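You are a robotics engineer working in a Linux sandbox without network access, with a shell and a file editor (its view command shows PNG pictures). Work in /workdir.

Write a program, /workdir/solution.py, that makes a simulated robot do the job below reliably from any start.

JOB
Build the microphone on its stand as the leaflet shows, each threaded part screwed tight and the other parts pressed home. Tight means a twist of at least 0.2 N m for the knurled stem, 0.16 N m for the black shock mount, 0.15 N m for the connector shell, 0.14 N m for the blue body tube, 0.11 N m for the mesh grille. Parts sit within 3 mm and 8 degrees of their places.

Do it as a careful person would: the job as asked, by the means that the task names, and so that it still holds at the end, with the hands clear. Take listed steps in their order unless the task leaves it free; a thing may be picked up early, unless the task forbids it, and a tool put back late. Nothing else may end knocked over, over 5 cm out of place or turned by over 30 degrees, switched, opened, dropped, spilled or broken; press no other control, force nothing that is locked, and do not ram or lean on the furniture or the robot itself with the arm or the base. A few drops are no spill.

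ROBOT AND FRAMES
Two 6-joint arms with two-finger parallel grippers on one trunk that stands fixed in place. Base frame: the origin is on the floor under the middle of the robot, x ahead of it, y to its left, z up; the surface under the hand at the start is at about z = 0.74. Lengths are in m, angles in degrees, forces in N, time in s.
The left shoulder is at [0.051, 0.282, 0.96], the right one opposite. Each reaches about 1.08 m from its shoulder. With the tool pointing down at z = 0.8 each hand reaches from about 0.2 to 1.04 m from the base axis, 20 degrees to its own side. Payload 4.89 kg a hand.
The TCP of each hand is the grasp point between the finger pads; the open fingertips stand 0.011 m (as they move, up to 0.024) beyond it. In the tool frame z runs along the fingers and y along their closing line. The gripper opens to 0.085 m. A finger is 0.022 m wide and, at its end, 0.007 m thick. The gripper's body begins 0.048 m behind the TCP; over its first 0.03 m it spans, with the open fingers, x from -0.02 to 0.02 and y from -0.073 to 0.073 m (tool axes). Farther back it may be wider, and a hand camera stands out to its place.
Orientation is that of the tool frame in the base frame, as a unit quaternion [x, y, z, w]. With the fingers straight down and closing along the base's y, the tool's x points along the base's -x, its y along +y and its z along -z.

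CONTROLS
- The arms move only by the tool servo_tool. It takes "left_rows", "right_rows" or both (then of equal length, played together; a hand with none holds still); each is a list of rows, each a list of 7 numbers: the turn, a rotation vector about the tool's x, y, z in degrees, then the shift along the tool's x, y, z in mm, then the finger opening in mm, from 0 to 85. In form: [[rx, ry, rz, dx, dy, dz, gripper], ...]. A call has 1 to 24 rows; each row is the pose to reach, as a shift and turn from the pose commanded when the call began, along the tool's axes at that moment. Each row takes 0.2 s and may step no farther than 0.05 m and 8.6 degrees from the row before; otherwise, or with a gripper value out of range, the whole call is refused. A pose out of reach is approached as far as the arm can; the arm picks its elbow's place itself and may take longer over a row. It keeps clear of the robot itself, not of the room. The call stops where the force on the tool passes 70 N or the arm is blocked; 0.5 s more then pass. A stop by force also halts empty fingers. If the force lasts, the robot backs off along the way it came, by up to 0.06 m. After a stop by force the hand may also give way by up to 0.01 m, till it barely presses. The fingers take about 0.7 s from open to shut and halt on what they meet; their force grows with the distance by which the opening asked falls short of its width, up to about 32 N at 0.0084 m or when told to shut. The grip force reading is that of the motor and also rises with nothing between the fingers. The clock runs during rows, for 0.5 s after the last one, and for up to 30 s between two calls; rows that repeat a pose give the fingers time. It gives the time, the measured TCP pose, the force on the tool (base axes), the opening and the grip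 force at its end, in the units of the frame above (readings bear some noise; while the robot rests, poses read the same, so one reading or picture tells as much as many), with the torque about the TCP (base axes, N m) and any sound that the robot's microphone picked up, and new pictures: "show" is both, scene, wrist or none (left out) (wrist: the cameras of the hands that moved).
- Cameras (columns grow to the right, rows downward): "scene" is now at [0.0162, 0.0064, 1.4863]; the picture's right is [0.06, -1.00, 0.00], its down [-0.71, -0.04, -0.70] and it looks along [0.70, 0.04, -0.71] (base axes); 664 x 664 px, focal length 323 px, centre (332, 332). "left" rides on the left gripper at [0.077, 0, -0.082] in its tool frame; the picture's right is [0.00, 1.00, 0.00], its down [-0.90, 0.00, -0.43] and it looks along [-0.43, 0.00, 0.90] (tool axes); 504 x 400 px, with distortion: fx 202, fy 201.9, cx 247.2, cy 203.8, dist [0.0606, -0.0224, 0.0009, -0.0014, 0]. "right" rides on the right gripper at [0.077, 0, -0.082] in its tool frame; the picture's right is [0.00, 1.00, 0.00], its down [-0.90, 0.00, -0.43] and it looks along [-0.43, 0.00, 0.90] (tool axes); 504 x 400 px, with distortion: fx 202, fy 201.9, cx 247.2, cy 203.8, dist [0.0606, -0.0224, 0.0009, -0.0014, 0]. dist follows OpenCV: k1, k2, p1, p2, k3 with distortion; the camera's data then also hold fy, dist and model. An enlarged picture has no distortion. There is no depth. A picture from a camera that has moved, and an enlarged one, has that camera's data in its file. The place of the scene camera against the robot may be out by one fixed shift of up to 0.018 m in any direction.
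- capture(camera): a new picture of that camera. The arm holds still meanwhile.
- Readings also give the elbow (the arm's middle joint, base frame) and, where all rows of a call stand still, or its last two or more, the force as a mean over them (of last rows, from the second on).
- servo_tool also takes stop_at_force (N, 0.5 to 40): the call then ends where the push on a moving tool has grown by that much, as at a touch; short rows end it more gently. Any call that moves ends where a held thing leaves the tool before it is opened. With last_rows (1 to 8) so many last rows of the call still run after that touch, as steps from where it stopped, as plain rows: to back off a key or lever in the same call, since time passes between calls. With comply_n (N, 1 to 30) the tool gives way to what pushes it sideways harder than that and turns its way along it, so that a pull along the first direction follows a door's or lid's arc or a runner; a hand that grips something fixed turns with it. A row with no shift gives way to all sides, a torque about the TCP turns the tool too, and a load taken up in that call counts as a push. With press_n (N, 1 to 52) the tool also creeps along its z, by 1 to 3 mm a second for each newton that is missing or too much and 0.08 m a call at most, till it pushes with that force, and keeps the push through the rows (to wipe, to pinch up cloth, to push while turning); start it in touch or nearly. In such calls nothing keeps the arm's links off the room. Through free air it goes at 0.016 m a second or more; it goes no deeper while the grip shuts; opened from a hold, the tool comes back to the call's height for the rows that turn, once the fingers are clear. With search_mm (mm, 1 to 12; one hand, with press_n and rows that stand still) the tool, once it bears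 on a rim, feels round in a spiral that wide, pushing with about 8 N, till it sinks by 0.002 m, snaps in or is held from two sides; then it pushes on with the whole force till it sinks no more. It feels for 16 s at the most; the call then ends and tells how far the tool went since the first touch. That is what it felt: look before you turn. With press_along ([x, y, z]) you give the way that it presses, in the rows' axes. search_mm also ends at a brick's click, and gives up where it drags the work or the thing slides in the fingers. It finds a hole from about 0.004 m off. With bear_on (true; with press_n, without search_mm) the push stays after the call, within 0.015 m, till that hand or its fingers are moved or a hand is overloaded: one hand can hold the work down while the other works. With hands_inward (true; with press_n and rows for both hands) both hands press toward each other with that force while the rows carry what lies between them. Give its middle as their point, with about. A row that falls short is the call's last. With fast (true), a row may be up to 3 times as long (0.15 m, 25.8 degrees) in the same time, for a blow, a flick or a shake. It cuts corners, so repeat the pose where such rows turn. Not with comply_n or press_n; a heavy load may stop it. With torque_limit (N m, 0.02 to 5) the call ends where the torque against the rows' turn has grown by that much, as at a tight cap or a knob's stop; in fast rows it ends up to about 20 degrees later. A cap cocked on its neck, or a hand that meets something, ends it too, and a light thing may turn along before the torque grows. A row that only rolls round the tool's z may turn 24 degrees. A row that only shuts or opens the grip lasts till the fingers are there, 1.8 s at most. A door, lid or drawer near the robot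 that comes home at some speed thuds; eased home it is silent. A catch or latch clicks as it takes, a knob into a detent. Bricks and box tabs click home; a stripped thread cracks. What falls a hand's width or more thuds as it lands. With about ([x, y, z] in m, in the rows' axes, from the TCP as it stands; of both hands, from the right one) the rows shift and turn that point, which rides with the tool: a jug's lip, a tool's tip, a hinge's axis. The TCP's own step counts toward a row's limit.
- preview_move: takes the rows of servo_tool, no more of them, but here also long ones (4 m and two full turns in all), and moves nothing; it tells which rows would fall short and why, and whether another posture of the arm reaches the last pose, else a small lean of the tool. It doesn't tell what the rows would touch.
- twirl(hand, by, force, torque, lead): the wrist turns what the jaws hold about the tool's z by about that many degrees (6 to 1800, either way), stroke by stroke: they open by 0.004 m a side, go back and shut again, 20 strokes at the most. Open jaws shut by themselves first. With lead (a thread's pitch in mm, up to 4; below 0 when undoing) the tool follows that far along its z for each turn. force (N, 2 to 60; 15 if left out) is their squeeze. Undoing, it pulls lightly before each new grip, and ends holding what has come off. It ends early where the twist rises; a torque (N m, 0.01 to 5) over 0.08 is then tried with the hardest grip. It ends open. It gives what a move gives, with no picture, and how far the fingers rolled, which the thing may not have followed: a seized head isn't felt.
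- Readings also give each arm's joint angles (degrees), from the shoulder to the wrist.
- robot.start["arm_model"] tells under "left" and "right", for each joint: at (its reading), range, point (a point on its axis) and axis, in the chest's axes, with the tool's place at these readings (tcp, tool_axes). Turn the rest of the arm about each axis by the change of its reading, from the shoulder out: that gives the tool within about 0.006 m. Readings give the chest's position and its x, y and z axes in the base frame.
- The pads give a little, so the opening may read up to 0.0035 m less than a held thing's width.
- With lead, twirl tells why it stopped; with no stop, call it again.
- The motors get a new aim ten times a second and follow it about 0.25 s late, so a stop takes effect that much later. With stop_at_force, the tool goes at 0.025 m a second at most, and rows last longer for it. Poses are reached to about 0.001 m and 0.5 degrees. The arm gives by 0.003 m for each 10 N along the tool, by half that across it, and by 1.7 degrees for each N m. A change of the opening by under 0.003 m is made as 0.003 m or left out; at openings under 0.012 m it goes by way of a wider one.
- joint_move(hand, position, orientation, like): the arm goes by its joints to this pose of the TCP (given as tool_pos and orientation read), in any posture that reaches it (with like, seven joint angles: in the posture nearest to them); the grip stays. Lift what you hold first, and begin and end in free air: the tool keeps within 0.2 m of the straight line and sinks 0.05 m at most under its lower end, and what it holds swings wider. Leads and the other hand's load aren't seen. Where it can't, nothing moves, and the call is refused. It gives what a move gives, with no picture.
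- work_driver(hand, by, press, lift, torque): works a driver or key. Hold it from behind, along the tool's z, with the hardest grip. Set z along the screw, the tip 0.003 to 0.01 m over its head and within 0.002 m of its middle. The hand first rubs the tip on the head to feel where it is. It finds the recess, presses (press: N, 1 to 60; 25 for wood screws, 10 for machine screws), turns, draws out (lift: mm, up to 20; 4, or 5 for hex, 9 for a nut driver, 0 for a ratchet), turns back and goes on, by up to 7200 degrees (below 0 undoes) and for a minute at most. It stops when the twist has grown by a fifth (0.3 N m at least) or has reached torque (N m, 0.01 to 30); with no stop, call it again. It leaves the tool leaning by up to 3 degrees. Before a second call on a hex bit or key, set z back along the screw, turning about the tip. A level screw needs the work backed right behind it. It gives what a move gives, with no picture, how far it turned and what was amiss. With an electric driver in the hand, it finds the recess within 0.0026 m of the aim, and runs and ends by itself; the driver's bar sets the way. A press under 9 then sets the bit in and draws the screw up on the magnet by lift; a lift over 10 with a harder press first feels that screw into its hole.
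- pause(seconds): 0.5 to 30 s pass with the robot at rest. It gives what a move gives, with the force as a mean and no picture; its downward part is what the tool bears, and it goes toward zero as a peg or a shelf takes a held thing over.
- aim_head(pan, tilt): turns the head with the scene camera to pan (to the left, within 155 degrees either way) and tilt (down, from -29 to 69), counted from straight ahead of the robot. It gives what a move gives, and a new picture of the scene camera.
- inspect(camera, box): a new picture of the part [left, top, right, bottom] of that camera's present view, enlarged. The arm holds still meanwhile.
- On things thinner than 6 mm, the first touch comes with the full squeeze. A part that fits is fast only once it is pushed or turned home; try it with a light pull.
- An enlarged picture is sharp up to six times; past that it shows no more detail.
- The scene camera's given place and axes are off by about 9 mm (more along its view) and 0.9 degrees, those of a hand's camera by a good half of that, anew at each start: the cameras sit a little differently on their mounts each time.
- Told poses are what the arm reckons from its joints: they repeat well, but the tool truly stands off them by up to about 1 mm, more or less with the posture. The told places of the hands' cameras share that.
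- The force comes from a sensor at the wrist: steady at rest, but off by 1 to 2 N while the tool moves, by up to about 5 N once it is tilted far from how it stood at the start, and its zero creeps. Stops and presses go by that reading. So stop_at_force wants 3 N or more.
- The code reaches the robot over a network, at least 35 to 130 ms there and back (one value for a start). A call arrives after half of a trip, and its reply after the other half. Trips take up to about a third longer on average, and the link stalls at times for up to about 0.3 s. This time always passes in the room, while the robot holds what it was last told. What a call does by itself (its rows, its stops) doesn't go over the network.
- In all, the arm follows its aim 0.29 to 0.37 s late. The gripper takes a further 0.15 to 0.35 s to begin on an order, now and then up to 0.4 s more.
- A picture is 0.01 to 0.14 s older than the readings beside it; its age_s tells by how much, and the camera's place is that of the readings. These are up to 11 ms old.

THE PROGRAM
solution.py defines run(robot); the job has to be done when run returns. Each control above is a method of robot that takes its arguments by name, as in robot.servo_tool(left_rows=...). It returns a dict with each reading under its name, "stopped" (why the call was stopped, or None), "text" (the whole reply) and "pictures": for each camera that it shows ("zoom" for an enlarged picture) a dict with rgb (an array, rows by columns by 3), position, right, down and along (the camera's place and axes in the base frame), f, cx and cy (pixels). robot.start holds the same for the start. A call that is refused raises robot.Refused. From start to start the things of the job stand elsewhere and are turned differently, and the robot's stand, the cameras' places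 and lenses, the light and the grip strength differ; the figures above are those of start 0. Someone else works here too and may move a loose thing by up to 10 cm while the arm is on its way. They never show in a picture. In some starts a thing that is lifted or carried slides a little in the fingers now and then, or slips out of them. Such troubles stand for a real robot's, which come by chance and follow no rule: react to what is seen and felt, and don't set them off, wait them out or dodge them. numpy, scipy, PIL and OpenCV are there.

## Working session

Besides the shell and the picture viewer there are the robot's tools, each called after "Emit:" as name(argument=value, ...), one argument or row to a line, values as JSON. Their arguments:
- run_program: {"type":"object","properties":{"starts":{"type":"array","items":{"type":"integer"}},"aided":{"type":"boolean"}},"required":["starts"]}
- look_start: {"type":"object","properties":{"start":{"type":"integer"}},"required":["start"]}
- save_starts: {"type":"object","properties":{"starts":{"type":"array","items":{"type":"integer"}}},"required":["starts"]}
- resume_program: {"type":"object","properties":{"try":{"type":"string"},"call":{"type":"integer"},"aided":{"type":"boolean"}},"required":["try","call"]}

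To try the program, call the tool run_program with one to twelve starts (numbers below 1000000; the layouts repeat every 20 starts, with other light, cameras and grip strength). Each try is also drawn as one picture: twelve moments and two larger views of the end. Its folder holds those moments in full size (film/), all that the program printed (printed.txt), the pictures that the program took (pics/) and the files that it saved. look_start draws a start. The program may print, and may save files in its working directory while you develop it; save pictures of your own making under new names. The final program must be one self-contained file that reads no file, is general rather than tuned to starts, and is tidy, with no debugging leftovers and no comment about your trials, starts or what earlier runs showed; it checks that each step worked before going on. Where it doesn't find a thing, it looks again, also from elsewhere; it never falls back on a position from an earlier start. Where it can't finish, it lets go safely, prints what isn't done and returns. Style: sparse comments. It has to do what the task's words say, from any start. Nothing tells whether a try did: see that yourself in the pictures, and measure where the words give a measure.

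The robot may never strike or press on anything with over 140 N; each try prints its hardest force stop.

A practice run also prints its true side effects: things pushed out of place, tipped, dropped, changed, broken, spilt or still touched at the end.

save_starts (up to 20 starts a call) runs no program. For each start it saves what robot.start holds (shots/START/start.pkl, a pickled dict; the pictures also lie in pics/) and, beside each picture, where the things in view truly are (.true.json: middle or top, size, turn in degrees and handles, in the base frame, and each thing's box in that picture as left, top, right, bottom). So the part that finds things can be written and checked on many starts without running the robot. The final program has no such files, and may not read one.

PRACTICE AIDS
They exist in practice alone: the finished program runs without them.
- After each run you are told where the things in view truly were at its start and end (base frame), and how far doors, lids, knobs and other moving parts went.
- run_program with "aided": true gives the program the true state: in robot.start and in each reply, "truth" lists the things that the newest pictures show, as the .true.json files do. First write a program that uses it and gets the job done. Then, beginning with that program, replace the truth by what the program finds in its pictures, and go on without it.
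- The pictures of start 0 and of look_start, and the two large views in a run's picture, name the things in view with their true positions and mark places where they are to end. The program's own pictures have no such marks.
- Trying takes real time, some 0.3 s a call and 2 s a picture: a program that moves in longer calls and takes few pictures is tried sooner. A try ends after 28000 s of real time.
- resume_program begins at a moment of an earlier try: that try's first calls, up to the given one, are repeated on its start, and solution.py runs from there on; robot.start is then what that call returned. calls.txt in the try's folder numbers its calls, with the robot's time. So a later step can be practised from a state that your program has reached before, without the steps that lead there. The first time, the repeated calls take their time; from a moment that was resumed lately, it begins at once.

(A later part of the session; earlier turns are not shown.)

```bash
cd /workdir; cat src/d_parts.py src/e_vision.py
```

```text
# ---------------------------------------------------------------- the things of the job

TABLE = 0.74
BOARD = TABLE + 0.012
BOARD_HALF = np.array([0.4, 0.265])
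HOLDER = np.array([300, -190])
SOCKET = 62
LEAFLET = pose([0, 0.141, 0.134], turn(EX, -30))

# Mean and spread of red over blue, green over both, and brightness, as logarithms against the board's mat.
COLOURS = {
    "mat": ((0, 0, -0.05), (0.14, 0.05, 0.3)), "shade": ((-0.25, 0.06, -0.55), (0.16, 0.05, 0.3)),
    "wood": ((0.7, 0.02, 0), (0.2, 0.05, 0.35)),
    "black": ((-0.08, 0.08, -1.5), (0.22, 0.12, 0.5)), "dark": ((0, 0.14, -1.0), (0.22, 0.07, 0.45)),
    "steel": ((0.1, 0.05, -0.5), (0.33, 0.07, 0.45)), "cream": ((0.45, 0, 0.3), (0.22, 0.06, 0.4)),
    "gold": ((1.25, 0.29, -0.8), (0.45, 0.11, 0.5)), "copper": ((1.55, 0.06, -0.6), (0.5, 0.08, 0.45)),
    "red": ((1.5, -0.5, -0.7), (0.4, 0.12, 0.5)), "green": ((-0.1, 0.7, -0.7), (0.3, 0.22, 0.4)),
    "blue": ((-1.1, 0.06, -0.9), (0.3, 0.12, 0.35)),
}

PIECES = {
    "bench": [Box("mat", (794, 524, 1), (0, 0, -0.5)), Box("cream", (421, 3, 297), T=LEAFLET),
              Box("black", (24, 14, 15), (*HOLDER, 7.5)), rod("wood", 9, 0, 11, -270, -164),
              rod("wood", 6, 0, 10, 150, -15), rod("wood", 4, 0, 10, 142, -185), rod("wood", 4, 0, 10, 158, -185)],
    "foot": [Lathe("dark", (0, 0), (164, 0), (164, 15), (154, 21), (0, 21)), rod("steel", 8.7, 21, 41),
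             *slotted("dark", (24, 16, 15.2), (15, 6.6), (0, -SOCKET, 28.6))],
    "damper": [Lathe("red", (11.2, 0), (42, 0), (42, 9.2), (11.2, 9.2), (11.2, 0))],
    "stem": [Lathe("steel", (0, 12), (10.5, 12), (10.5, 0), (26, 0), (26, 28), (0, 28)), rod("steel", 9.5, 28, 38)],
    "mount": [Lathe("black", (0, 12), (55, 12), (55, 30.4), (49.5, 30.4), (49.5, 14.4), (0, 14.4)),
              Lathe("steel", (79, 10.5), (90.5, 10.5)), rod("black", 24, 0, 12)],
    "shell": [Lathe("steel", (0, 0), (48, 0), (48, 26.7), (45.7, 27.9), (0, 27.9)),
              Lathe("gold", (40.2, 27.9), (38.2, 35), (6, 35), (6, 42.8), (0, 42.8))],
    "transformer": [rod("copper", 34, 0, 15.4), *(rod("gold", 4, 15.4, 24.5, x) for x in (-8, 8))],
    "circuit board": [Box("dark", (28, 11, 10), (0, 0, 5)), Box("green", (30, 2, 39), (0, 0, 29.5)),
                      *(Box("red", (8.5, 3.5, 11), (7 * s, 2.75 * s, 20)) for s in (-1, 1)),
                      *(Box("dark", (9, 1.5, 8), (-6 * s, 1.75 * s, 20)) for s in (-1, 1))],
    "tube": [Lathe("blue", (41, 79), (41, 0), (47.8, 0), (47.8, 79), (43.7, 79)),
             Lathe("gold", (43.7, 79), (43.7, 86.8), (41, 86.8), (41, 79))],
    "deck": [Lathe("cream", (0, 0), (40.3, 0), (40.3, 6), (44, 6), (44, 8.2), (22, 8.2), (22, 19.2), (0, 19.2)),
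             rod("gold", 5.8, 19.2, 27)],
    "capsule": [rod("black", 14, 0, 11), Lathe("gold", (0, -4.5), (32, -4.5), (32, 4.5), (0, 4.5), T=facing(26)),
                *(Lathe("cream", (21.5, y), (26.5, y), T=facing(26)) for y in (-4.8, 4.8))],
    "grille": [Lathe("steel", (0, 70), (46, 70), (46, 0), (50.5, 0), (50.5, 13.6), (50.2, 71.5), (0, 71.5))],
    "pop screen": [Box("steel", (14, 5, 14), (0, 0, 7)), Box("black", (21, 12, 14), (0, 0, 21)), rod("black", 9.5, 28, 162),
                   Lathe("black", (76, -5.8), (87.5, -5.8), (87.5, 5.8), (76, 5.8), (76, -5.8), T=facing(204)),
                   Lathe("black", (0, 0), (76, 0), T=facing(204))],
}

# Lines that help to tell a part, but are too dense to measure by.
MARKS = {"grille": [Lathe("steel", (50.4, z)) for z in np.arange(17, 70, 6.8)],
         "stem": [Line(26.2, angle, 2, 26) for angle in range(0, 360, 24)]}

# For parts that look much the same end for end: the height of the body's middle, and edges of the upper end alone.
ENDS = {"stem": (14, [rod("steel", 9.5, 30, 38)]), "grille": (35.75, [Lathe("steel", (50.4, z)) for z in range(60, 70)])}

# The angles from upright at which a part can rest, the likeliest first; the plainest parts come first.
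STANCES = {
    "foot": (0,), "pop screen": (90,), "damper": (0, 90), "tube": (90, 0, 180), "transformer": (0, 90, 149),
    "deck": (0, 134), "shell": (0, 90, 151), "circuit board": (92, 0), "capsule": (95, 0), "mount": (0, 180),
    "grille": (90, 0, 180), "stem": (90, 0),
}
# ---------------------------------------------------------------- seeing

BINS = 8
STILL = np.zeros((1, 3), np.float32)
FIXED = 1e-3
JITTER = (0.05, 0.05, 0.1, 0.01, 0.01, 0.02)


class Thing:
    """The pieces of a rigid thing, and its pose where that is known."""

    def __init__(self, name):
        self.name, self.T, self.doubted, self.seen_by, self.moves = name, None, None, None, 0
        self.pieces, self.solids = [], []
        self.round = all(isinstance(p, Lathe) and np.allclose(p.T, np.eye(4)) for p in PIECES[name])
        self.add(name, np.eye(4))

    def add(self, name, T):
        self.pieces += [(piece, T @ piece.T) for piece in PIECES[name]]
        self.solids += [solid.at(T @ piece.T) for piece in PIECES[name] for solid in piece.solids()]
        self.hull = np.vstack([apply(P, piece.hull()) for piece, P in self.pieces])
        self.middle = (self.hull.min(axis=0) + self.hull.max(axis=0)) / 2
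        self.reach = norm(self.hull - self.middle).max()

    def distance(self, points):
        """How far points, given in its own frame, lie outside the thing."""
        return np.min([solid.distance(points) for solid in self.solids], axis=0)

    @cached_property
    def balls(self):
        """Balls that cover the thing's surface."""
        spans = [np.linspace(low, high, int((high - low) / 0.011) + 2)
                 for low, high in zip(self.hull.min(axis=0) + 2 * MM, self.hull.max(axis=0) - 2 * MM)]
        points = np.stack(np.meshgrid(*spans), axis=-1).reshape(-1, 3)
        points = points[np.abs(self.distance(points) + 3 * MM) < 7 * MM]
        return np.column_stack([points, np.full(len(points), 2.5 * MM)])

    def placed(self, T=None):
        T = self.T if T is None else T
        return [(piece, T @ P) for piece, P in self.pieces]

    def centre(self, T=None):
        return apply(self.T if T is None else T, self.middle[None])[..., 0, :]

    @property
    def tilt(self):
        return angle_between(axis_of(self.T), EZ)

    def resting(self, tilt, yaws):
        """Poses that rest on the level z = 0, with the thing's middle over the origin."""
        R = turn(EZ, np.asarray(yaws, float)) @ turn(EX, tilt)
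        return pose(-(R @ self.middle) * [1, 1, 0] - EZ * (self.hull @ R[0, 2]).min(), R)

    def stances(self, tilts, step):
        spans = [360 if 0 < tilt < 180 or self.name == "foot" else 1 if self.round else 180 for tilt in tilts]
        return np.concatenate([self.resting(tilt, np.arange(0, span, step)) for tilt, span in zip(tilts, spans)])


class Eye:
    """A camera, with the pose by which it truly sits off its given place, and how it sees the mat's colour."""

    def __init__(self):
        self.fix, self.mat = np.eye(4), None


class View:
    """An undistorted picture, and the pieces of the robot that stand in it."""

    def __init__(self, picture, eye, blockers=()):
        axes = np.column_stack([picture[key] for key in ("right", "down", "along")])
        self.told = pose(picture["position"], Rotation.from_matrix(axes).as_matrix())
        self.eye, self.blockers, self.jitter = eye, list(blockers), np.eye(4)
        self.f, self.c = picture["f"], np.array([picture["cx"], picture["cy"]]) - 0.5
        self.rgb = cv2.GaussianBlur(np.asarray(picture["rgb"], np.float32), (0, 0), 1.1)
        self.size = np.array(self.rgb.shape[1::-1])
        self.slopes = [cv2.Scharr(image, -1, *way, scale=1 / 32) for image in
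                       (self.rgb, cv2.GaussianBlur(self.rgb, (0, 0), 3.5)) for way in ((1, 0), (0, 1))]
        self.noise = max(np.median(norm(self.slopes[0][::3, ::3])), 0.25)
        self._lines, self._maps = None, {}

    @property
    def T(self):
        return self.told @ self.eye.fix @ self.jitter

    def project(self, points):
        T = self.T
        q = (points - pos(T)) @ rot(T)
        return q[..., :2] / np.maximum(q[..., 2:], 1e-6) * self.f + self.c

    def rays(self, uv):
        return np.append((uv - self.c) / self.f, np.ones_like(uv[..., :1]), axis=-1) @ rot(self.T).T

    def shows(self, points, margin=3):
        uv = self.project(points)
        return np.all((uv > margin) & (uv < self.size - 1 - margin), axis=-1)

    def sees(self, points, others):
        eye = pos(self.T)
        return self.shows(points) & (first_hit(self.blockers + others, eye, points - eye)[0] > 1)

    def pixel(self, point):
        """The width that a pixel covers at a point."""
        return max((point - pos(self.T)) @ axis_of(self.T), 0.02) / self.f

    def edges(self, thing, T, spacing, others=(), sources=None):
        """The thing's edge points that nothing hides, their normals in the picture, and how many there could be."""
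        eye, placed = pos(self.T), thing.placed(T)
        sources = sources or placed
        found = [piece.edges((eye - pos(P)) @ rot(P), spacing) for piece, P in sources]
        points = np.vstack([apply(P, e[:, :3]) for e, (_, P) in zip(found, sources)])
        ways = np.vstack([e[:, 3:] @ rot(P).T for e, (_, P) in zip(found, sources)])
        along = (self.project(points + ways * 1e-4) - self.project(points)) * 1e4
        rays = points - eye
        own = first_hit(placed, eye, rays)[0] > 1 - 0.4 * MM / norm(rays)
        own &= norm(along) * norm(rays) / self.f > 0.3
        seen = own & (first_hit(others, eye, rays)[0] > 1 - 0.4 * MM / norm(rays))
        return points[seen], unit(along[seen])[:, ::-1] * [1, -1], own.sum()

    def surface(self, thing, T, count=9):
        """Points spread over the side of the thing that faces the camera, and the index of each one's colour."""
        uv, placed = self.project(apply(T, thing.hull)), thing.placed(T)
        s = (np.arange(count) + 0.5) / count
        rays = self.rays(uv.min(axis=0) + np.ptp(uv, axis=0) * np.stack(np.meshgrid(s, s), -1).reshape(-1, 2))
        t, which = first_hit(placed, pos(self.T), rays)
        colours = np.array([list(COLOURS).index(piece.colour) for piece, _ in placed])
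        return pos(self.T) + rays[which >= 0] * t[which >= 0, None], colours[which[which >= 0]]

    def sharpness(self, slopes, nx, ny):
        """The slope along a direction, and from 0 to 1 how much sharper it is than shading and noise."""
        def size(i, x, y):
            g = slopes[i] * x + slopes[i + 1] * y
            return np.sqrt(np.einsum("...i,...i", g, g))
        across = size(0, nx, ny)
        sharp = np.maximum(across - 0.7 * size(0, -ny, nx) - size(2, nx, ny) - 0.7 * self.noise, 0)
        return across, sharp / (sharp + 1.5 * self.noise)

    def maps(self, cell):
        """Evidence for an edge in each direction, and for each colour, in cells of so many pixels."""
        if self._lines is None:
            angles = np.arange(BINS, dtype=np.float32) * np.float32(np.pi / BINS)
            self._lines = [self.sharpness(self.slopes, np.cos(a), np.sin(a))[1] for a in angles]
        mat = self.eye.mat
        if (key := (cell, mat is None)) not in self._maps:
            maps = [cv2.dilate(m, np.ones((cell | 1,) * 2))[::cell, ::cell] - 0.25 for m in self._lines]
            if mat is not None:
                r, g, b = np.moveaxis(np.log((self.rgb[::cell, ::cell] + 8) / (mat + 8)), -1, 0)
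                shade = np.dstack([r - b, g - (r + b) / 2, (r + g + b) / 3])
                cost = np.array([np.sum(((shade - mean) / spread) ** 2 + 2 * np.log(spread), -1)
                                 for mean, spread in COLOURS.values()])
                maps += list(np.exp((cost.min(axis=0) - cost) / 4) - 0.5)
            maps = self._maps[key] = np.array(maps, np.float32)
            maps[:, [0, -1]] = maps[:, :, [0, -1]] = 0
        return self._maps[key]

    def lookup(self, cell, layers, points, shifts=STILL):
        """The mean of the maps at the points, for each shift along the camera's axes."""
        maps, T = self.maps(cell), self.T
        q = ((points - pos(T)) @ rot(T)).astype(np.float32)
        scale = np.float32(self.f / cell) / np.maximum(q[:, 2] + shifts[:, 2:], np.float32(0.01))
        u, v = (np.clip((q[:, i] + shifts[:, i:i + 1]) * scale + np.float32(self.c[i] / cell + 0.5),
                        0, maps.shape[2 - i] - 1).astype(np.int32) for i in (0, 1))
        index = (layers.astype(np.int32) * maps.shape[1] + v) * maps.shape[2] + u
        return maps.take(index).sum(axis=1) / max(len(points), 1)

    def evidence(self, thing, T, cell, shifts=STILL, others=(), grain=9):
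        """How much the picture speaks for the thing at a pose: 0 is nothing, 1 is very much."""
        sources = thing.placed(T) + [(mark, T) for mark in MARKS.get(thing.name, [])]
        points, normals, count = self.edges(thing, T, thing.reach / grain, others, sources)
        score = self.lookup(cell, direction_bin(normals), points, shifts)
        if self.eye.mat is not None:
            points, colours = self.surface(thing, T, grain)
            seen = first_hit(others, pos(self.T), points - pos(self.T))[0] > 1
            score += 0.7 * self.lookup(cell, BINS + colours[seen], points[seen], shifts)
        return score * min(1, len(normals) / (0.5 * count + 1))

    def peaks(self, uv, normals, span):
        """Offsets and weights of the edges that cross each normal within a span of pixels."""
        d = np.arange(-span - 1, span + 2)
        line = uv[:, None] + normals[:, None] * d[:, None]
        lines = [(line + normals[:, None, ::-1] * [side, -side]).astype(np.float32) for side in (-2, 0, 2)]
        slopes = [sum(cv2.remap(slope, at, None, cv2.INTER_LINEAR) for at in lines) / 3 for slope in self.slopes]
        across, sharp = self.sharpness(slopes, normals[:, 0, None, None], normals[:, 1, None, None])
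        a, b, c = across[:, :-2], across[:, 1:-1], across[:, 2:]
        offsets = d[1:-1] + np.clip((c - a) / np.maximum(4 * b - 2 * a - 2 * c, 1e-6), -0.5, 0.5)
        return offsets, sharp[:, 1:-1] * (b > a) * (b >= c)


def direction_bin(normals):
    return np.round(heading(normals) * BINS / 180).astype(int) % BINS


def grid(half_x, half_y, step):
    x, y = (np.arange(-round(half / step), round(half / step) + 1) * step for half in (half_x, half_y))
    return np.stack(np.meshgrid(x, y, [0.0]), axis=-1).reshape(-1, 3)


def rate(view, thing, starts, places, step, others=(), grain=9):
    """The evidence for the thing in each start pose, shifted to each place."""
    scores = np.zeros((len(starts), len(places)), np.float32)
    centres = places + thing.centre(starts).mean(axis=0)
    shown = np.flatnonzero(view.shows(centres))
    if len(shown):
        width = 0.4 * norm(centres[shown].mean(axis=0) - pos(view.T))
        patches = np.round((centres[shown] - centres[shown].mean(axis=0))[:, :2] / width)
        for patch in np.unique(patches, axis=0):
            members = shown[np.all(patches == patch, axis=1)]
            middle = places[members].mean(axis=0)
            cell = max(1, round(step / view.pixel(centres[members].mean(axis=0))))
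            shifts = ((places[members] - middle) @ rot(view.T)).astype(np.float32)
            for i, start in enumerate(starts):
                scores[i, members] = view.evidence(thing, shifted(start, middle), cell, shifts, others, grain)
    return scores


def search(views, thing, starts, places, step, others=(), grain=12):
    """Puts the thing at the start pose and place with the most evidence in all views."""
    scores = sum(rate(view, thing, starts, places, step, view.blockers + list(others), grain) for view in views)
    i, j = np.unravel_index(scores.argmax(), scores.shape)
    thing.T = shifted(starts[i], places[j])
    return scores[i, j] / len(views)


def choose(views, thing, poses, marks, others=()):
    """Puts the thing at that one of the poses for which the given edges show best."""
    scores = np.zeros(len(poses))
    for view in views:
        cell = max(2, round(MM / view.pixel(thing.centre())))
        for i, T in enumerate(poses):
            points, normals, _ = view.edges(thing, T, MM, view.blockers + list(others), [(mark, T) for mark in marks])
            scores[i] += view.lookup(cell, direction_bin(normals), points)[0] * len(points)
    thing.T = poses[scores.argmax()]


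def fit(views, thing, play, span=2 * MM, others=(), eye_play=None, frame=np.eye(3)):
    """Moves a thing, and with eye_play the camera too, until its edges lie on those of the pictures.

    play gives the expected shifts (mm) and turns (degrees) along the axes of frame.
    Returns how well the edges match in each view, from 0 to 1."""
    sigma = np.concatenate([play, eye_play or [FIXED] * 6] + [JITTER] * len(views))
    sigma *= np.tile(np.repeat([MM, np.pi / 180], 3), len(views) + 2)
    total, start, fix = np.zeros(len(sigma)), thing.T, views[0].eye.fix
    about = pose(thing.centre(), frame)
    for reach in (span, span / 2, 0, 0):
        rows = []
        for i, view in enumerate(views):
            px = view.pixel(thing.centre())
            points, normals, _ = view.edges(thing, thing.T, max(5 * px, min(thing.reach / 45, 12 * px)), view.blockers + list(others))
            inside = view.shows(points, 5)
            points, normals = points[inside], normals[inside]
            q = (points - pos(view.T)) @ rot(view.T)
            m = np.column_stack([normals, -np.sum(normals * q[:, :2], 1) / q[:, 2]]) * view.f / q[:, 2:]
            push = m @ rot(view.T).T
            J = np.zeros((len(points), len(sigma)))
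            J[:, :6] = np.hstack([push @ frame, np.cross(points - pos(about), push) @ frame])
            J[:, 6:12] = J[:, 12 + 6 * i:18 + 6 * i] = -np.hstack([m, np.cross(q, m)])
            rows.append((view, points, normals, J, max(reach / px, 3)))
        counts = np.array([len(row[1]) for row in rows])
        if counts.min() < 10:
            match = np.zeros(counts.sum())
            break
        widest = int(max(row[4] for row in rows) + 1)
        offsets, weights = map(np.vstack, zip(*(v.peaks(v.project(p), n, widest) for v, p, n, _, _ in rows)))
        J = np.vstack([row[3] for row in rows]) * sigma
        spread = np.repeat([row[4] / 2 for row in rows], counts)[:, None]
        x = np.zeros(len(sigma))
        for shrink in np.geomspace(1, 0.55, 8):
            near = weights * np.exp(-0.5 * ((offsets - (J @ x)[:, None]) / (spread * shrink)) ** 2)
            share = near / (near.sum(axis=1, keepdims=True) + 0.25) / 4
            x = np.linalg.solve(J.T @ (J * share.sum(axis=1)[:, None]) + np.eye(len(x)),
                                J.T @ np.sum(share * offsets, axis=1) - total)
        match = (weights * np.exp(-0.5 * ((offsets - (J @ x)[:, None]) / 1.5) ** 2)).max(axis=1)
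        total += x
        step = total * sigma
        thing.T = about @ twist(step[:6]) @ inv(about) @ start
        if eye_play:
            views[0].eye.fix = fix @ twist(step[6:12])
        for i, view in enumerate(views):
            view.jitter = twist(step[12 + 6 * i:18 + 6 * i])
    for view in views:
        view.jitter = np.eye(4)
    return np.array([part.sum() / max(len(part), 10) for part in np.split(match, np.cumsum(counts)[:-1])])
```

```bash
cd /workdir; cat src/f_hand.py src/g_world.py
```

```text
# ---------------------------------------------------------------- moving a hand

SKIN = 3 * MM


class Hand:
    """One arm: its readings, the pose last commanded, what it holds, and moves that keep clear of the room."""

    def __init__(self, robot, name, world):
        self.robot, self.name, self.world, self.reply = robot, name, world, robot.start
        self.chain = Chain(robot.start["arm_model"][name], np.array(robot.start["chest position"]))
        self.home = pose(PARKED * self.chain.mirror, DOWN)
        centres, radii = self.chain.balls(self.chain.inverse(self.home)[0])
        self.parked = np.column_stack([np.vstack([centres, apply(self.home, HAND_OUTLINE[:, :3])]),
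                                       np.append(radii, HAND_OUTLINE[:, 3])])
        self.eye = Eye()
        self.aim, self.opening = self.pose, min(self.width, WIDEST)
        self.held = self.hold = self.other = None

    def read(self, key):
        return np.array(self.reply[f"{self.name}_{key}"])

    @property
    def pose(self):
        return pose(self.read("tool_pos"), Rotation.from_quat(self.read("orientation")).as_matrix())

    @property
    def width(self):
        return float(self.read("width"))

    @property
    def load(self):
        if self.held is None:
            return np.zeros((0, 4))
        return np.column_stack([apply(self.hold, self.held.balls[:, :3]), self.held.balls[:, 3]])

    def clearance(self, T, opening=None, ignore=()):
        """For each pose the least distance to anything; below zero where it can't be taken."""
        opening = self.opening if opening is None else opening
        q, slack = self.chain.inverse(T)
        room = np.minimum(slack * 0.01, self.world.height(apply(T, finger_corners(opening)), 0.7 * MM).min(axis=-1))
        solids, arm = self.world.solids(ignore), self.other.parked
        for balls, margin in ((hand_balls(opening), 3 * MM), (None, 12 * MM),
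                              (np.vstack([finger_balls(opening), self.load]), 0)):
            ok = np.flatnonzero(room > -0.01)
            if len(ok):
                centres, radii = self.chain.balls(q[ok]) if balls is None else (apply(T[ok], balls[:, :3]), balls[:, 3])
                room[ok] = np.minimum(room[ok], self._room(centres, radii + margin, solids, arm))
        return room

    def _room(self, centres, radii, solids, arm):
        room = self.world.height(centres, radii).min(axis=-1)
        low, high = centres.min(axis=1) - radii.max(), centres.max(axis=1) + radii.max()

        def near(point, reach):
            return np.flatnonzero(norm(np.maximum(0, np.maximum(low - point, point - high))) < reach + 0.02)

        for solid in solids:
            if len(k := near(pos(solid.T), norm(solid.half))):
                room[k] = np.minimum(room[k], (solid.distance(centres[k]) - radii - SKIN).min(axis=-1))
        for ball in arm:
            if len(k := near(ball[:3], ball[3] + 0.01)):
                room[k] = np.minimum(room[k], (norm(centres[k] - ball[:3]) - radii - ball[3] - 0.01).min(axis=-1))
        return np.minimum(room, 0.02)

    def effort(self, T):
        """How far the joints have to turn to reach each pose, in half turns."""
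        return np.abs(self.chain.inverse(T)[0] - self.chain.inverse(self.aim)[0]).max(axis=-1) / 180

    def _arc(self, A, B):
        qa, qb = self.chain.inverse(A)[0], self.chain.inverse(B)[0]
        n = int(max(np.abs(qb - qa).max() / 2.5, gap(A, B)[0] / 0.01)) + 1
        path = self.chain.forward(qa + (qb - qa) * np.arange(1, n + 1)[:, None] / n)
        path[-1] = B
        return path

    @staticmethod
    def _line(A, B):
        distance, angle = gap(A, B)
        return between(A, B, int(max(distance / 0.01, angle / 2.5)) + 1)

    def _roll(self, A, B):
        """The straight way with the last joint turning the way round that keeps it off its limits."""
        arc = self._arc(A, B)
        return pose(pos(between(A, B, len(arc))), rot(arc))

    def _routes(self, A, B):
        yield [self._roll(A, B)]
        top = max(pos(A)[2], pos(B)[2])
        for rise in (0.0, 0.03, 0.06, 0.1, 0.15, 0.22, 0.3):
            for back_a, back_b in ((0, 0), (0.06, 0), (0, 0.06), (0.12, 0.12)):
                a, b = A @ pose([0, 0, -back_a]), B @ pose([0, 0, -back_b])
                a2, b2 = (shifted(T, EZ * max(0, top + rise - pos(T)[2])) for T in (a, b))
                yield [self._line(A, a), self._line(a, a2), self._roll(a2, b2), self._line(b2, b), self._line(b, B)]
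        rng = np.random.default_rng(0)
        for _ in range(200):
            a, b = (shifted(T, rng.normal(0, 0.05, 3) + EZ * rng.uniform(0.02, 0.25)) for T in (A, B))
            via = pose((pos(a) + pos(b)) / 2 + rng.normal(0, 0.08, 3) + EZ * 0.1, turn(EZ, rng.uniform(-90, 90)) @ DOWN)
            yield [self._line(A, a), self._arc(a, via), self._arc(via, b), self._line(b, B)]

    def route(self, B):
        """The legs of a free way to B, or None."""
        ends = np.stack([self.aim, B])
        rooms = self.clearance(ends)
        for legs in self._routes(*ends) if rooms[1] > -MM else ():
            path = np.concatenate(legs)
            wanted = np.full(len(path), 0.014)
            for T, room in zip(ends, rooms):
                distance, angle = gap(path, T)
                wanted = np.minimum(wanted, room - 1.5 * MM + 0.1 * (distance + angle * MM))
            jumps = np.abs(np.diff(self.chain.inverse(np.concatenate([ends[:1], path]))[0], axis=0))
            if jumps.max() < 25 and all(np.all(self.clearance(path[k]) >= wanted[k])
                                        for k in (slice(None, None, 5), slice(None))):
                return legs
        return None

    def park(self):
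        if gap(self.aim, self.home)[0] > 0.01:
            self.travel(self.home)

    def travel(self, T, opening=None):
        """Goes to a pose by a free way. Only one hand at a time leaves its parking place."""
        self.other.park()
        self.opening = self.opening if opening is None else opening
        legs = self.route(T)
        if legs is None:
            raise Trouble(f"the {self.name} hand has no free way")
        stride = 3 if self.held else 4
        self.follow([P for leg in legs for P in leg[::-1][::stride][::-1]])

    def line(self, T, step=0.02):
        self.follow(between(self.aim, T, int(gap(self.aim, T)[0] / step) + 1))

    def follow(self, path):
        """Plays poses in free air, cut into steps that the controller accepts."""
        steps, last = [], self.aim
        for T in path:
            distance, angle = gap(last, T)
            if distance > 1e-5 or angle > 0.01:
                steps += list(between(last, T, int(max(distance / 0.045, angle / 8.2)) + 1))
            last = T
        for i in range(0, len(steps), 20):
            if self.servo(steps[i:i + 20]):
                raise Trouble(f"the {self.name} hand was stopped: {self.reply['stopped']}")

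    def servo(self, poses, **options):
        """One call of the controller; tells whether it was stopped."""
        local = inv(self.aim) @ np.array(poses)
        rows = np.column_stack([rotvec(rot(local)), pos(local) / MM, np.full(len(local), self.opening / MM)])
        self.reply = self.robot.servo_tool(**{f"{self.name}_rows": rows.tolist()}, **options)
        stopped = self.reply["stopped"]
        self.aim = self.pose if stopped or "press_n" in options else poses[-1]
        if self.held and stopped and "left the tool" in stopped:
            name, self.held = self.held.name, None
            raise Trouble(f"the {name} slipped out of the fingers")
        return bool(stopped)

    def rest(self, seconds=0.5):
        self.reply = self.robot.pause(seconds=seconds)

    def settle(self, T):
        """Goes straight to a pose in free air, and takes out the drift between command and reading."""
        self.line(T, 0.01)
        self.rest()
        error = pos(self.pose) - pos(T)
        self.aim = pose(pos(T) + error * (0.5 if norm(error) < MM else 1), rot(self.pose))
        self.servo([T])

    def touch(self, way, step, force=4.0):
        """Shifts by a vector until the tool meets something, and tells whether it did."""
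        start, count = self.aim, int(norm(way) / step) + 1
        path = between(start, shifted(start, way), count)
        for i in range(0, count, 24):
            if self.servo(path[i:i + 24], stop_at_force=force):
                if "commanded pose now lies on the row" in self.reply["stopped"]:
                    self.aim = shifted(start, unit(way) * ((pos(self.pose) - pos(start)) @ unit(way)))
                return True
        return False

    def feel(self, T, step, force=5.0):
        """Goes straight to a pose, and tells whether something in the way stopped it twice at one place."""
        last = None
        for _ in range(4):
            if not self.touch(pos(T) - pos(self.aim), step, force):
                return False
            if last is not None and norm(pos(self.pose) - last) < 1.5 * MM:
                break
            last, step = pos(self.pose), min(step, MM)
        return True

    def press(self, force, rows=7):
        self.servo([self.aim] * rows, press_n=force, press_along=(-EZ @ rot(self.aim)).tolist())

    def grip(self, opening):
        self.opening = float(np.clip(opening, 0, WIDEST))
        self.servo([self.aim])

    def picture(self, point, radius):
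        """An enlarged view of a ball round a point."""
        self.rest()
        tool, lens = self.pose, self.robot.start["pictures"][self.name]
        x, y, z = apply(inv(tool @ CAMERA @ self.eye.fix), point[None])[0]
        r2 = (x * x + y * y) / z ** 2
        middle = np.array([x, y]) / z * (1 + lens["dist"][0] * r2 + lens["dist"][1] * r2 ** 2) * lens["f"]
        size = np.array(lens["rgb"].shape[1::-1])
        half = np.clip(lens["f"] * radius / z * (1 + r2 / 2) / size[1], 1 / 12, 1 / 2) * size
        middle = np.clip(middle + [lens["cx"], lens["cy"]], half, size - half)
        reply = self.robot.inspect(camera=self.name, box=np.r_[middle - half, middle + half].astype(int).tolist())
        return View(reply["pictures"]["zoom"], self.eye, [(piece, tool) for piece in finger_pieces(self.width)])
# ---------------------------------------------------------------- the bench and what lies on it

TRUNK = [Solid(pose([-0.05, 0, 0.4]), [0.27, 0.6, 0.4]), Solid(pose([-0.08, 0, 1.2]), [0.12, 0.4])]
SURROUNDINGS = [Solid(pose([0, 0.57, 0.5]), [2, 0.1, 1]), Solid(pose([1.17, 0, 0.5]), [0.1, 2, 1]),
                Solid(pose([-1.03, 0.1, 0]), [0.4, 0.4, 0.12])]
FLAT = [3, 3, FIXED, FIXED, FIXED, 5]
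STEP = 4 * MM


class World:
    """Keeps the pose of every thing, and finds it out with the cameras."""

    def __init__(self, robot):
        self.robot, self.scene = robot, Eye()
        self.things = {name: Thing(name) for name in STANCES}
        self.bench, self.stack = Thing("bench"), self.things["foot"]
        left, right = self.hands = [Hand(robot, name, self) for name in ("left", "right")]
        left.other, right.other = right, left

    def known(self, ignore=()):
        return [thing for thing in self.things.values() if thing.T is not None and thing not in ignore]

    def missing(self):
        return [thing for thing in self.things.values()
                if thing.T is None and all(hand.held is not thing for hand in self.hands)]

    def placed(self, *ignore):
        return self.bench.placed()[1:] + [piece for thing in self.known(ignore) for piece in thing.placed()]

    def solids(self, ignore=()):
        return (TRUNK + [solid.at(self.bench.T) for solid in SURROUNDINGS + self.bench.solids[1:]]
                + [solid.at(thing.T) for thing in self.known(ignore) for solid in thing.solids])

    def distance(self, points, ignore=()):
        return np.min([solid.distance(points) for solid in self.solids(ignore)], axis=0)

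    def height(self, points, radii=0.0):
        """How far balls stay above the board or the table."""
        local = np.abs((points - pos(self.bench.T)) @ rot(self.bench.T))
        beyond = np.maximum(local[..., 0] - BOARD_HALF[0], local[..., 1] - BOARD_HALF[1])
        return points[..., 2] - radii - np.where(beyond < radii + 4 * MM, BOARD, TABLE)

    def below(self, points):
        return points - np.multiply.outer(self.height(points), EZ)

    def hands_for(self, point):
        return self.hands if point[1] > 0 else self.hands[::-1]

    def begin(self):
        for hand in self.hands:
            hand.follow([shifted(hand.aim, EZ * 0.06), hand.home])
        self.find_bench()
        tiles = self.tiles()
        self.find_all(tiles, self.places(), ("foot", "pop screen"))
        if self.stack.T is None:
            raise Trouble("the foot is not on the bench")
        wide = [self.calibrate(hand) for hand in self.hands]
        for span in (0.04, 0.02, 0.008, 0.004):
            fit(wide, self.bench, [20, 20, FIXED, FIXED, FIXED, 1.5], span, self.placed()[len(self.bench.pieces) - 1:])
        both = Thing("bench")
        both.T = self.bench.T
        both.add("foot", inv(self.bench.T) @ self.stack.T)
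        for span, play in ((0.05, 12), (0.025, 8), (0.008, 5), (0.003, 3)):
            fit(tiles, both, [FIXED] * 6, span, eye_play=[play] * 3 + [play / 10] * 3)
        self.things["pop screen"].T = None
        self.find_rest(tiles)

    def find_bench(self):
        starts = pose([0, 0, BOARD], turn(EZ, np.arange(-114, -65, 2.0)))
        for pan in (None, 0, 20, -20):
            reply = self.robot.capture(camera="scene") if pan is None else self.robot.aim_head(pan=pan, tilt=50)
            view = View(reply["pictures"]["scene"], self.scene)
            if search([view], self.bench, starts, grid(0.35, 0.35, 0.008) + [0.7, 0, 0], 0.008, grain=40) > 0.25:
                for span in (0.015, 0.006):
                    fit([view], self.bench, [15, 15, FIXED, FIXED, FIXED, 2], span, eye_play=[0.1, 0.1, 8, 1, 1, 1])
                return self.learn_mat(view)
        raise Trouble("the work board is not in sight")

    def learn_mat(self, view):
        points = apply(self.bench.T, grid(*(BOARD_HALF - 0.04), 0.01))
        u, v = view.project(points[view.sees(points, self.placed())]).astype(int).T
        view.eye.mat = np.median(view.rgb[v, u], axis=0)

    def calibrate(self, hand):
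        """Learns from views of the foot how a hand's camera truly sits; returns a wide view of the bench."""
        foot, others = self.stack, self.placed(self.stack)
        views = self.look(hand, foot.centre(), 0.135, 4, 0.11, foot) + self.look(hand, foot.centre(), 0.12, 2, 0.22, foot)
        hand.eye.fix, start, places = np.eye(4), foot.T, []
        for view in views[:4]:
            search([view], foot, start[None], grid(0.06, 0.06, STEP), STEP, others, grain=20)
            places.append(pos(foot.T))
        foot.T = pose(np.mean(places, axis=0), rot(start))
        for span in (0.016, 0.008, 0.003, 0.002, 0.001):
            if span == 0.002:
                self.find_socket(views)
            match = fit(views, foot, [8, 8, FIXED, FIXED, FIXED, 2], span, others, eye_play=[4, 4, 5, 0.6, 0.6, 0.6])
        if np.median(match) < 0.3:
            raise Trouble(f"the {hand.name} camera doesn't make out the foot")
        wide = hand.picture(foot.centre(), 1.0)
        self.learn_mat(wide)
        return wide

    def find_socket(self, views):
        poses = self.stack.T @ pose(R=turn(EZ, np.arange(0, 360, 2.0)))
        choose(views, self.stack, poses, PIECES["foot"][2:], self.placed(self.stack))

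    def places(self):
        return self.below(apply(self.bench.T, grid(0.48, 0.285, STEP)))

    def tiles(self):
        """Enlarged views from the head that together cover the bench."""
        for hand in self.hands:
            hand.park()
        whole, tiles = View(self.robot.capture(camera="scene")["pictures"]["scene"], self.scene), []
        for x in (-0.32, 0, 0.32):
            for y in (-0.17, 0.11):
                uv = whole.project(apply(self.bench.T, Box("mat", (420, 350, 60), (x / MM, y / MM, 30)).hull()))
                middle, half = (uv.min(axis=0) + uv.max(axis=0)) / 2, max(np.ptp(uv, axis=0).max() / 2, 55)
                box = np.clip(np.r_[middle - half, middle + half], 0, np.tile(whole.size, 2)).astype(int)
                tiles.append(View(self.robot.inspect(camera="scene", box=box.tolist())["pictures"]["zoom"], self.scene))
        return tiles

    def survey(self):
        """Finds anew every thing that isn't held; what the head can't see is taken to be where it was."""
        tiles = self.tiles()
        for thing in self.things.values():
            thing.seen_by = None
        for thing in [thing for thing in self.known() if not self.still_there(tiles, thing)]:
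            thing.T = None
        self.find_rest(tiles)

    def still_there(self, tiles, thing):
        view, others, T = facing_view(tiles, thing.centre()), self.placed(thing), thing.T
        if view.sees(view.surface(thing, T)[0], others).mean() < 0.4:
            return True
        search([view], thing, T[None], grid(0.006, 0.006, 2 * MM), 2 * MM, others)
        there = self.rating([view], thing, fit([view], thing, FLAT, 2 * MM, others)) > 0.85
        thing.T = T
        return there

    def find_rest(self, tiles):
        places = self.places()
        self.find_all(tiles, places, [thing.name for thing in self.missing()])
        for thing in self.known():
            if thing.doubted is not None and norm(thing.centre() - thing.doubted) < 0.015:
                thing.T = None
        self.sweep(places, ~np.any([self.shown(tile, places) for tile in tiles], axis=0))

    def shown(self, view, places):
        others = self.placed()
        return np.all([view.sees(places + way * 0.015, others) for way in EZ + [EX, -EX, EY, -EY]], axis=0)

    def sweep(self, places, unseen):
        """Looks with the hands for what is still missing: first where nothing has looked yet, then all over."""
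        local = apply(inv(self.bench.T), places)
        likely = np.where((np.abs(local[:, 0]) < BOARD_HALF[0]) & (local[:, 1] < 0.08), 1.0, 0.05)
        likely *= self.distance(places + EZ * 0.01) > 0.01
        for count in range(22):
            if not self.missing():
                return
            unseen |= count == 6
            weights = likely * unseen
            for thing in self.missing():
                if thing.doubted is not None:
                    weights = weights + 20 * (norm(places - thing.doubted) < 0.04)
                    thing.doubted = None
            density = ndimage.gaussian_filter(weights.reshape(-1, len(np.unique(local[:, 0].round(4)))), 0.03 / STEP)
            point = places[density.argmax()]
            unseen &= norm(places - point) > 0.03
            try:
                views = self.look(self.hands_for(point)[0], point + EZ * 0.015, 0.13, 1, 0.15)
            except Trouble:
                continue
            self.find_all(views, places, [thing.name for thing in self.missing()])
            unseen &= ~self.shown(views[0], places)

    def find_all(self, views, places, names):
        if "pop screen" in names:
            self.find_in_holder(views)
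        for kinds in (slice(0, 1), slice(1, None)):
            for thing in self.missing():
                if thing.name in names and STANCES[thing.name][kinds]:
                    self.find(views, thing, STANCES[thing.name][kinds], places)

    def find_in_holder(self, views):
        pop = self.things["pop screen"]
        pop.T = self.bench.T @ pose([*HOLDER * MM, 2 * MM])
        view, others = facing_view(views, pop.centre()), self.placed(pop)
        search([view], pop, pop.T[None], grid(0.016, 0.016, 2 * MM), 2 * MM, others)
        if self.rating([view], pop, fit([view], pop, FLAT, 4 * MM, others)) < 0.6:
            pop.T = None

    def find(self, views, thing, tilts, places):
        """Searches the places for a thing, each in the view that shows it best."""
        others, starts = self.placed(), thing.stances(tilts, 12)
        lift = thing.centre(starts).mean(axis=0)
        places = places[self.distance(places + lift) > 0.35 * np.ptp(thing.hull, axis=0).min()]
        owners = np.abs([view.project(places + lift) / view.size - 0.5 for view in views]).max(axis=-1).argmin(axis=0)
        scores = np.full(len(places), -1.0)
        for k, view in enumerate(views):
            own = np.flatnonzero(owners == k)
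            own = own[np.isinf(first_hit(view.blockers + others, pos(view.T), places[own] + lift - pos(view.T))[0])]
            scores[own] = rate(view, thing, starts, places[own], STEP).max(axis=0)
        best, found = 0.88, None
        for _ in range(8):
            j = scores.argmax()
            if scores[j] < 0.15 or best > 1.3:
                break
            scores[norm(places - places[j]) < 0.012] = -1
            rating = self.locate([views[owners[j]]], thing, tilts, places[j], 0.006)
            if rating > best:
                best, found = rating, thing.T
        thing.T = found

    def locate(self, views, thing, tilts, place, half):
        """Fits a resting thing near a place; returns how well it fits."""
        others = self.placed(thing)
        search(views, thing, thing.stances(tilts, 6), place + grid(half, half, 2 * MM), 2 * MM, others)
        fit(views, thing, FLAT, 3 * MM, others)
        if thing.name in ENDS and abs(thing.tilt - 90) < 20:
            middle, marks = ENDS[thing.name]
            choose(views, thing, [thing.T, thing.T @ pose([0, 0, 2 * middle * MM], turn(EY, 180))], marks, others)
        return self.rating(views, thing, fit(views, thing, FLAT, 1.5 * MM, others))

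    def rating(self, views, thing, match):
        """About 0.5 by chance, and over 1 where the thing is plainly at its pose."""
        others = self.placed(thing)
        evidence = np.mean([view.evidence(thing, thing.T, max(2, round(MM / view.pixel(thing.centre()))),
                                          others=view.blockers + others, grain=16) for view in views])
        return evidence + min(np.mean(match), 1.5 * evidence)

    def look(self, hand, point, radius, count=2, distance=0.07, thing=None):
        """Views of a point from different sides, with the tool as upright and near as may be."""
        leans = [(0, EX)] + [(lean, turn(EZ, bearing)[0]) for lean in (20, 40) for bearing in range(0, 360, 45)]
        R = np.concatenate([turn(axis, lean) @ turn(EZ, np.arange(0, 360, 30.0)) @ DOWN for lean, axis in leans])
        aims = [(x, 0, distance + more) for x in (0, 0.06) for more in (0, 0.035, 0.08, 0.14)]
        poses = np.concatenate([pose(point - R @ aim, R) for aim in aims])
        costs = np.repeat([10 * x + 12 * (z - distance) for x, _, z in aims], len(R))
        costs = costs + angle_between(axis_of(poses), -EZ) / 15
        eyes, others = pos(poses @ CAMERA), self.placed(thing)
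        for offset in 0.3 * min(radius, 0.05) * np.array([EX, -EX, EY, -EY]):
            costs += first_hit(others, point + offset, eyes - point - offset)[0] < 1
        if thing is not None:
            costs += 4 * (first_hit(thing.placed(), point, eyes - point)[0] < 1) * (thing.distance(
                apply(inv(thing.T), point[None]))[0] > 0)
        views, hand.opening = [], WIDEST
        for _ in range(count):
            total = costs + 0.3 * hand.effort(poses)
            for view in views:
                total += 3 * np.exp(-(angle_between(eyes - point, pos(view.T) - point) / 32) ** 2)
            T = next((T for T in free_poses(hand, poses[np.argsort(total)], 0.012) if hand.route(T)), None)
            if T is None:
                raise Trouble(f"the {hand.name} hand has no place to look from")
            hand.travel(T)
            views.append(hand.picture(point, radius))
        return views

    def sight(self, hand, thing):
        """Measures a loose part from close by."""
        centre, tilt = thing.centre(), thing.tilt
        views = self.look(hand, centre, thing.reach + 0.02, 2, 0.05 + centre[2] - BOARD, thing)
        stances = sorted(STANCES[thing.name], key=lambda stance: abs(stance - tilt))
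        for tilts in (stances[:1], stances):
            rating = self.locate(views, thing, tilts, self.below(centre), 0.018)
            resting = thing.T
            for span in (6 * MM, 3 * MM, 1.5 * MM):
                match = fit(views, thing, [3, 3, 3, 6, 6, 3], span, self.placed(thing))
            leaning = self.rating(views, thing, match)
            if leaning < rating + 0.08 or angle_between(axis_of(resting), axis_of(thing.T)) < 3:
                thing.T = resting
            if max(rating, leaning) > 0.75:
                thing.seen_by = hand
                return
        thing.T, thing.doubted = None, centre
        raise Trouble(f"the {thing.name} is not where it was")

    def sight_foot(self, hand):
        """Measures where the foot stands and how it is turned."""
        foot = pos(self.stack.T) + EZ * 0.02
        views = self.look(hand, foot, 0.11, 2, 0.09 + 0.5 * self.stack.hull[:, 2].max())
        self.sight_stack(hand, views, 0.014)
        self.find_socket(views)
        fit(views, self.stack, FLAT, 2 * MM, self.placed(self.stack))

    def sight_stack(self, hand, views, half=0.008):
        stack, others = self.stack, self.placed(self.stack)
        search(views, stack, stack.T[None], grid(half, half, 2 * MM), 2 * MM, others, grain=30)
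        for span in (3 * MM, 1.5 * MM):
            match = fit(views, stack, [3, 3, FIXED, FIXED, FIXED, 1], span, others)
        if np.mean(match) < 0.25:
            stack.T, stack.doubted = None, None
            raise Trouble("the stand is not where it was")
        stack.seen_by = hand


def facing_view(views, point):
    return min(views, key=lambda view: np.abs(view.project(point) / view.size - 0.5).max())


def free_poses(hand, poses, room):
    for i in range(0, len(poses), 100):
        yield from poses[i:i + 100][hand.clearance(poses[i:i + 100]) > room]
```

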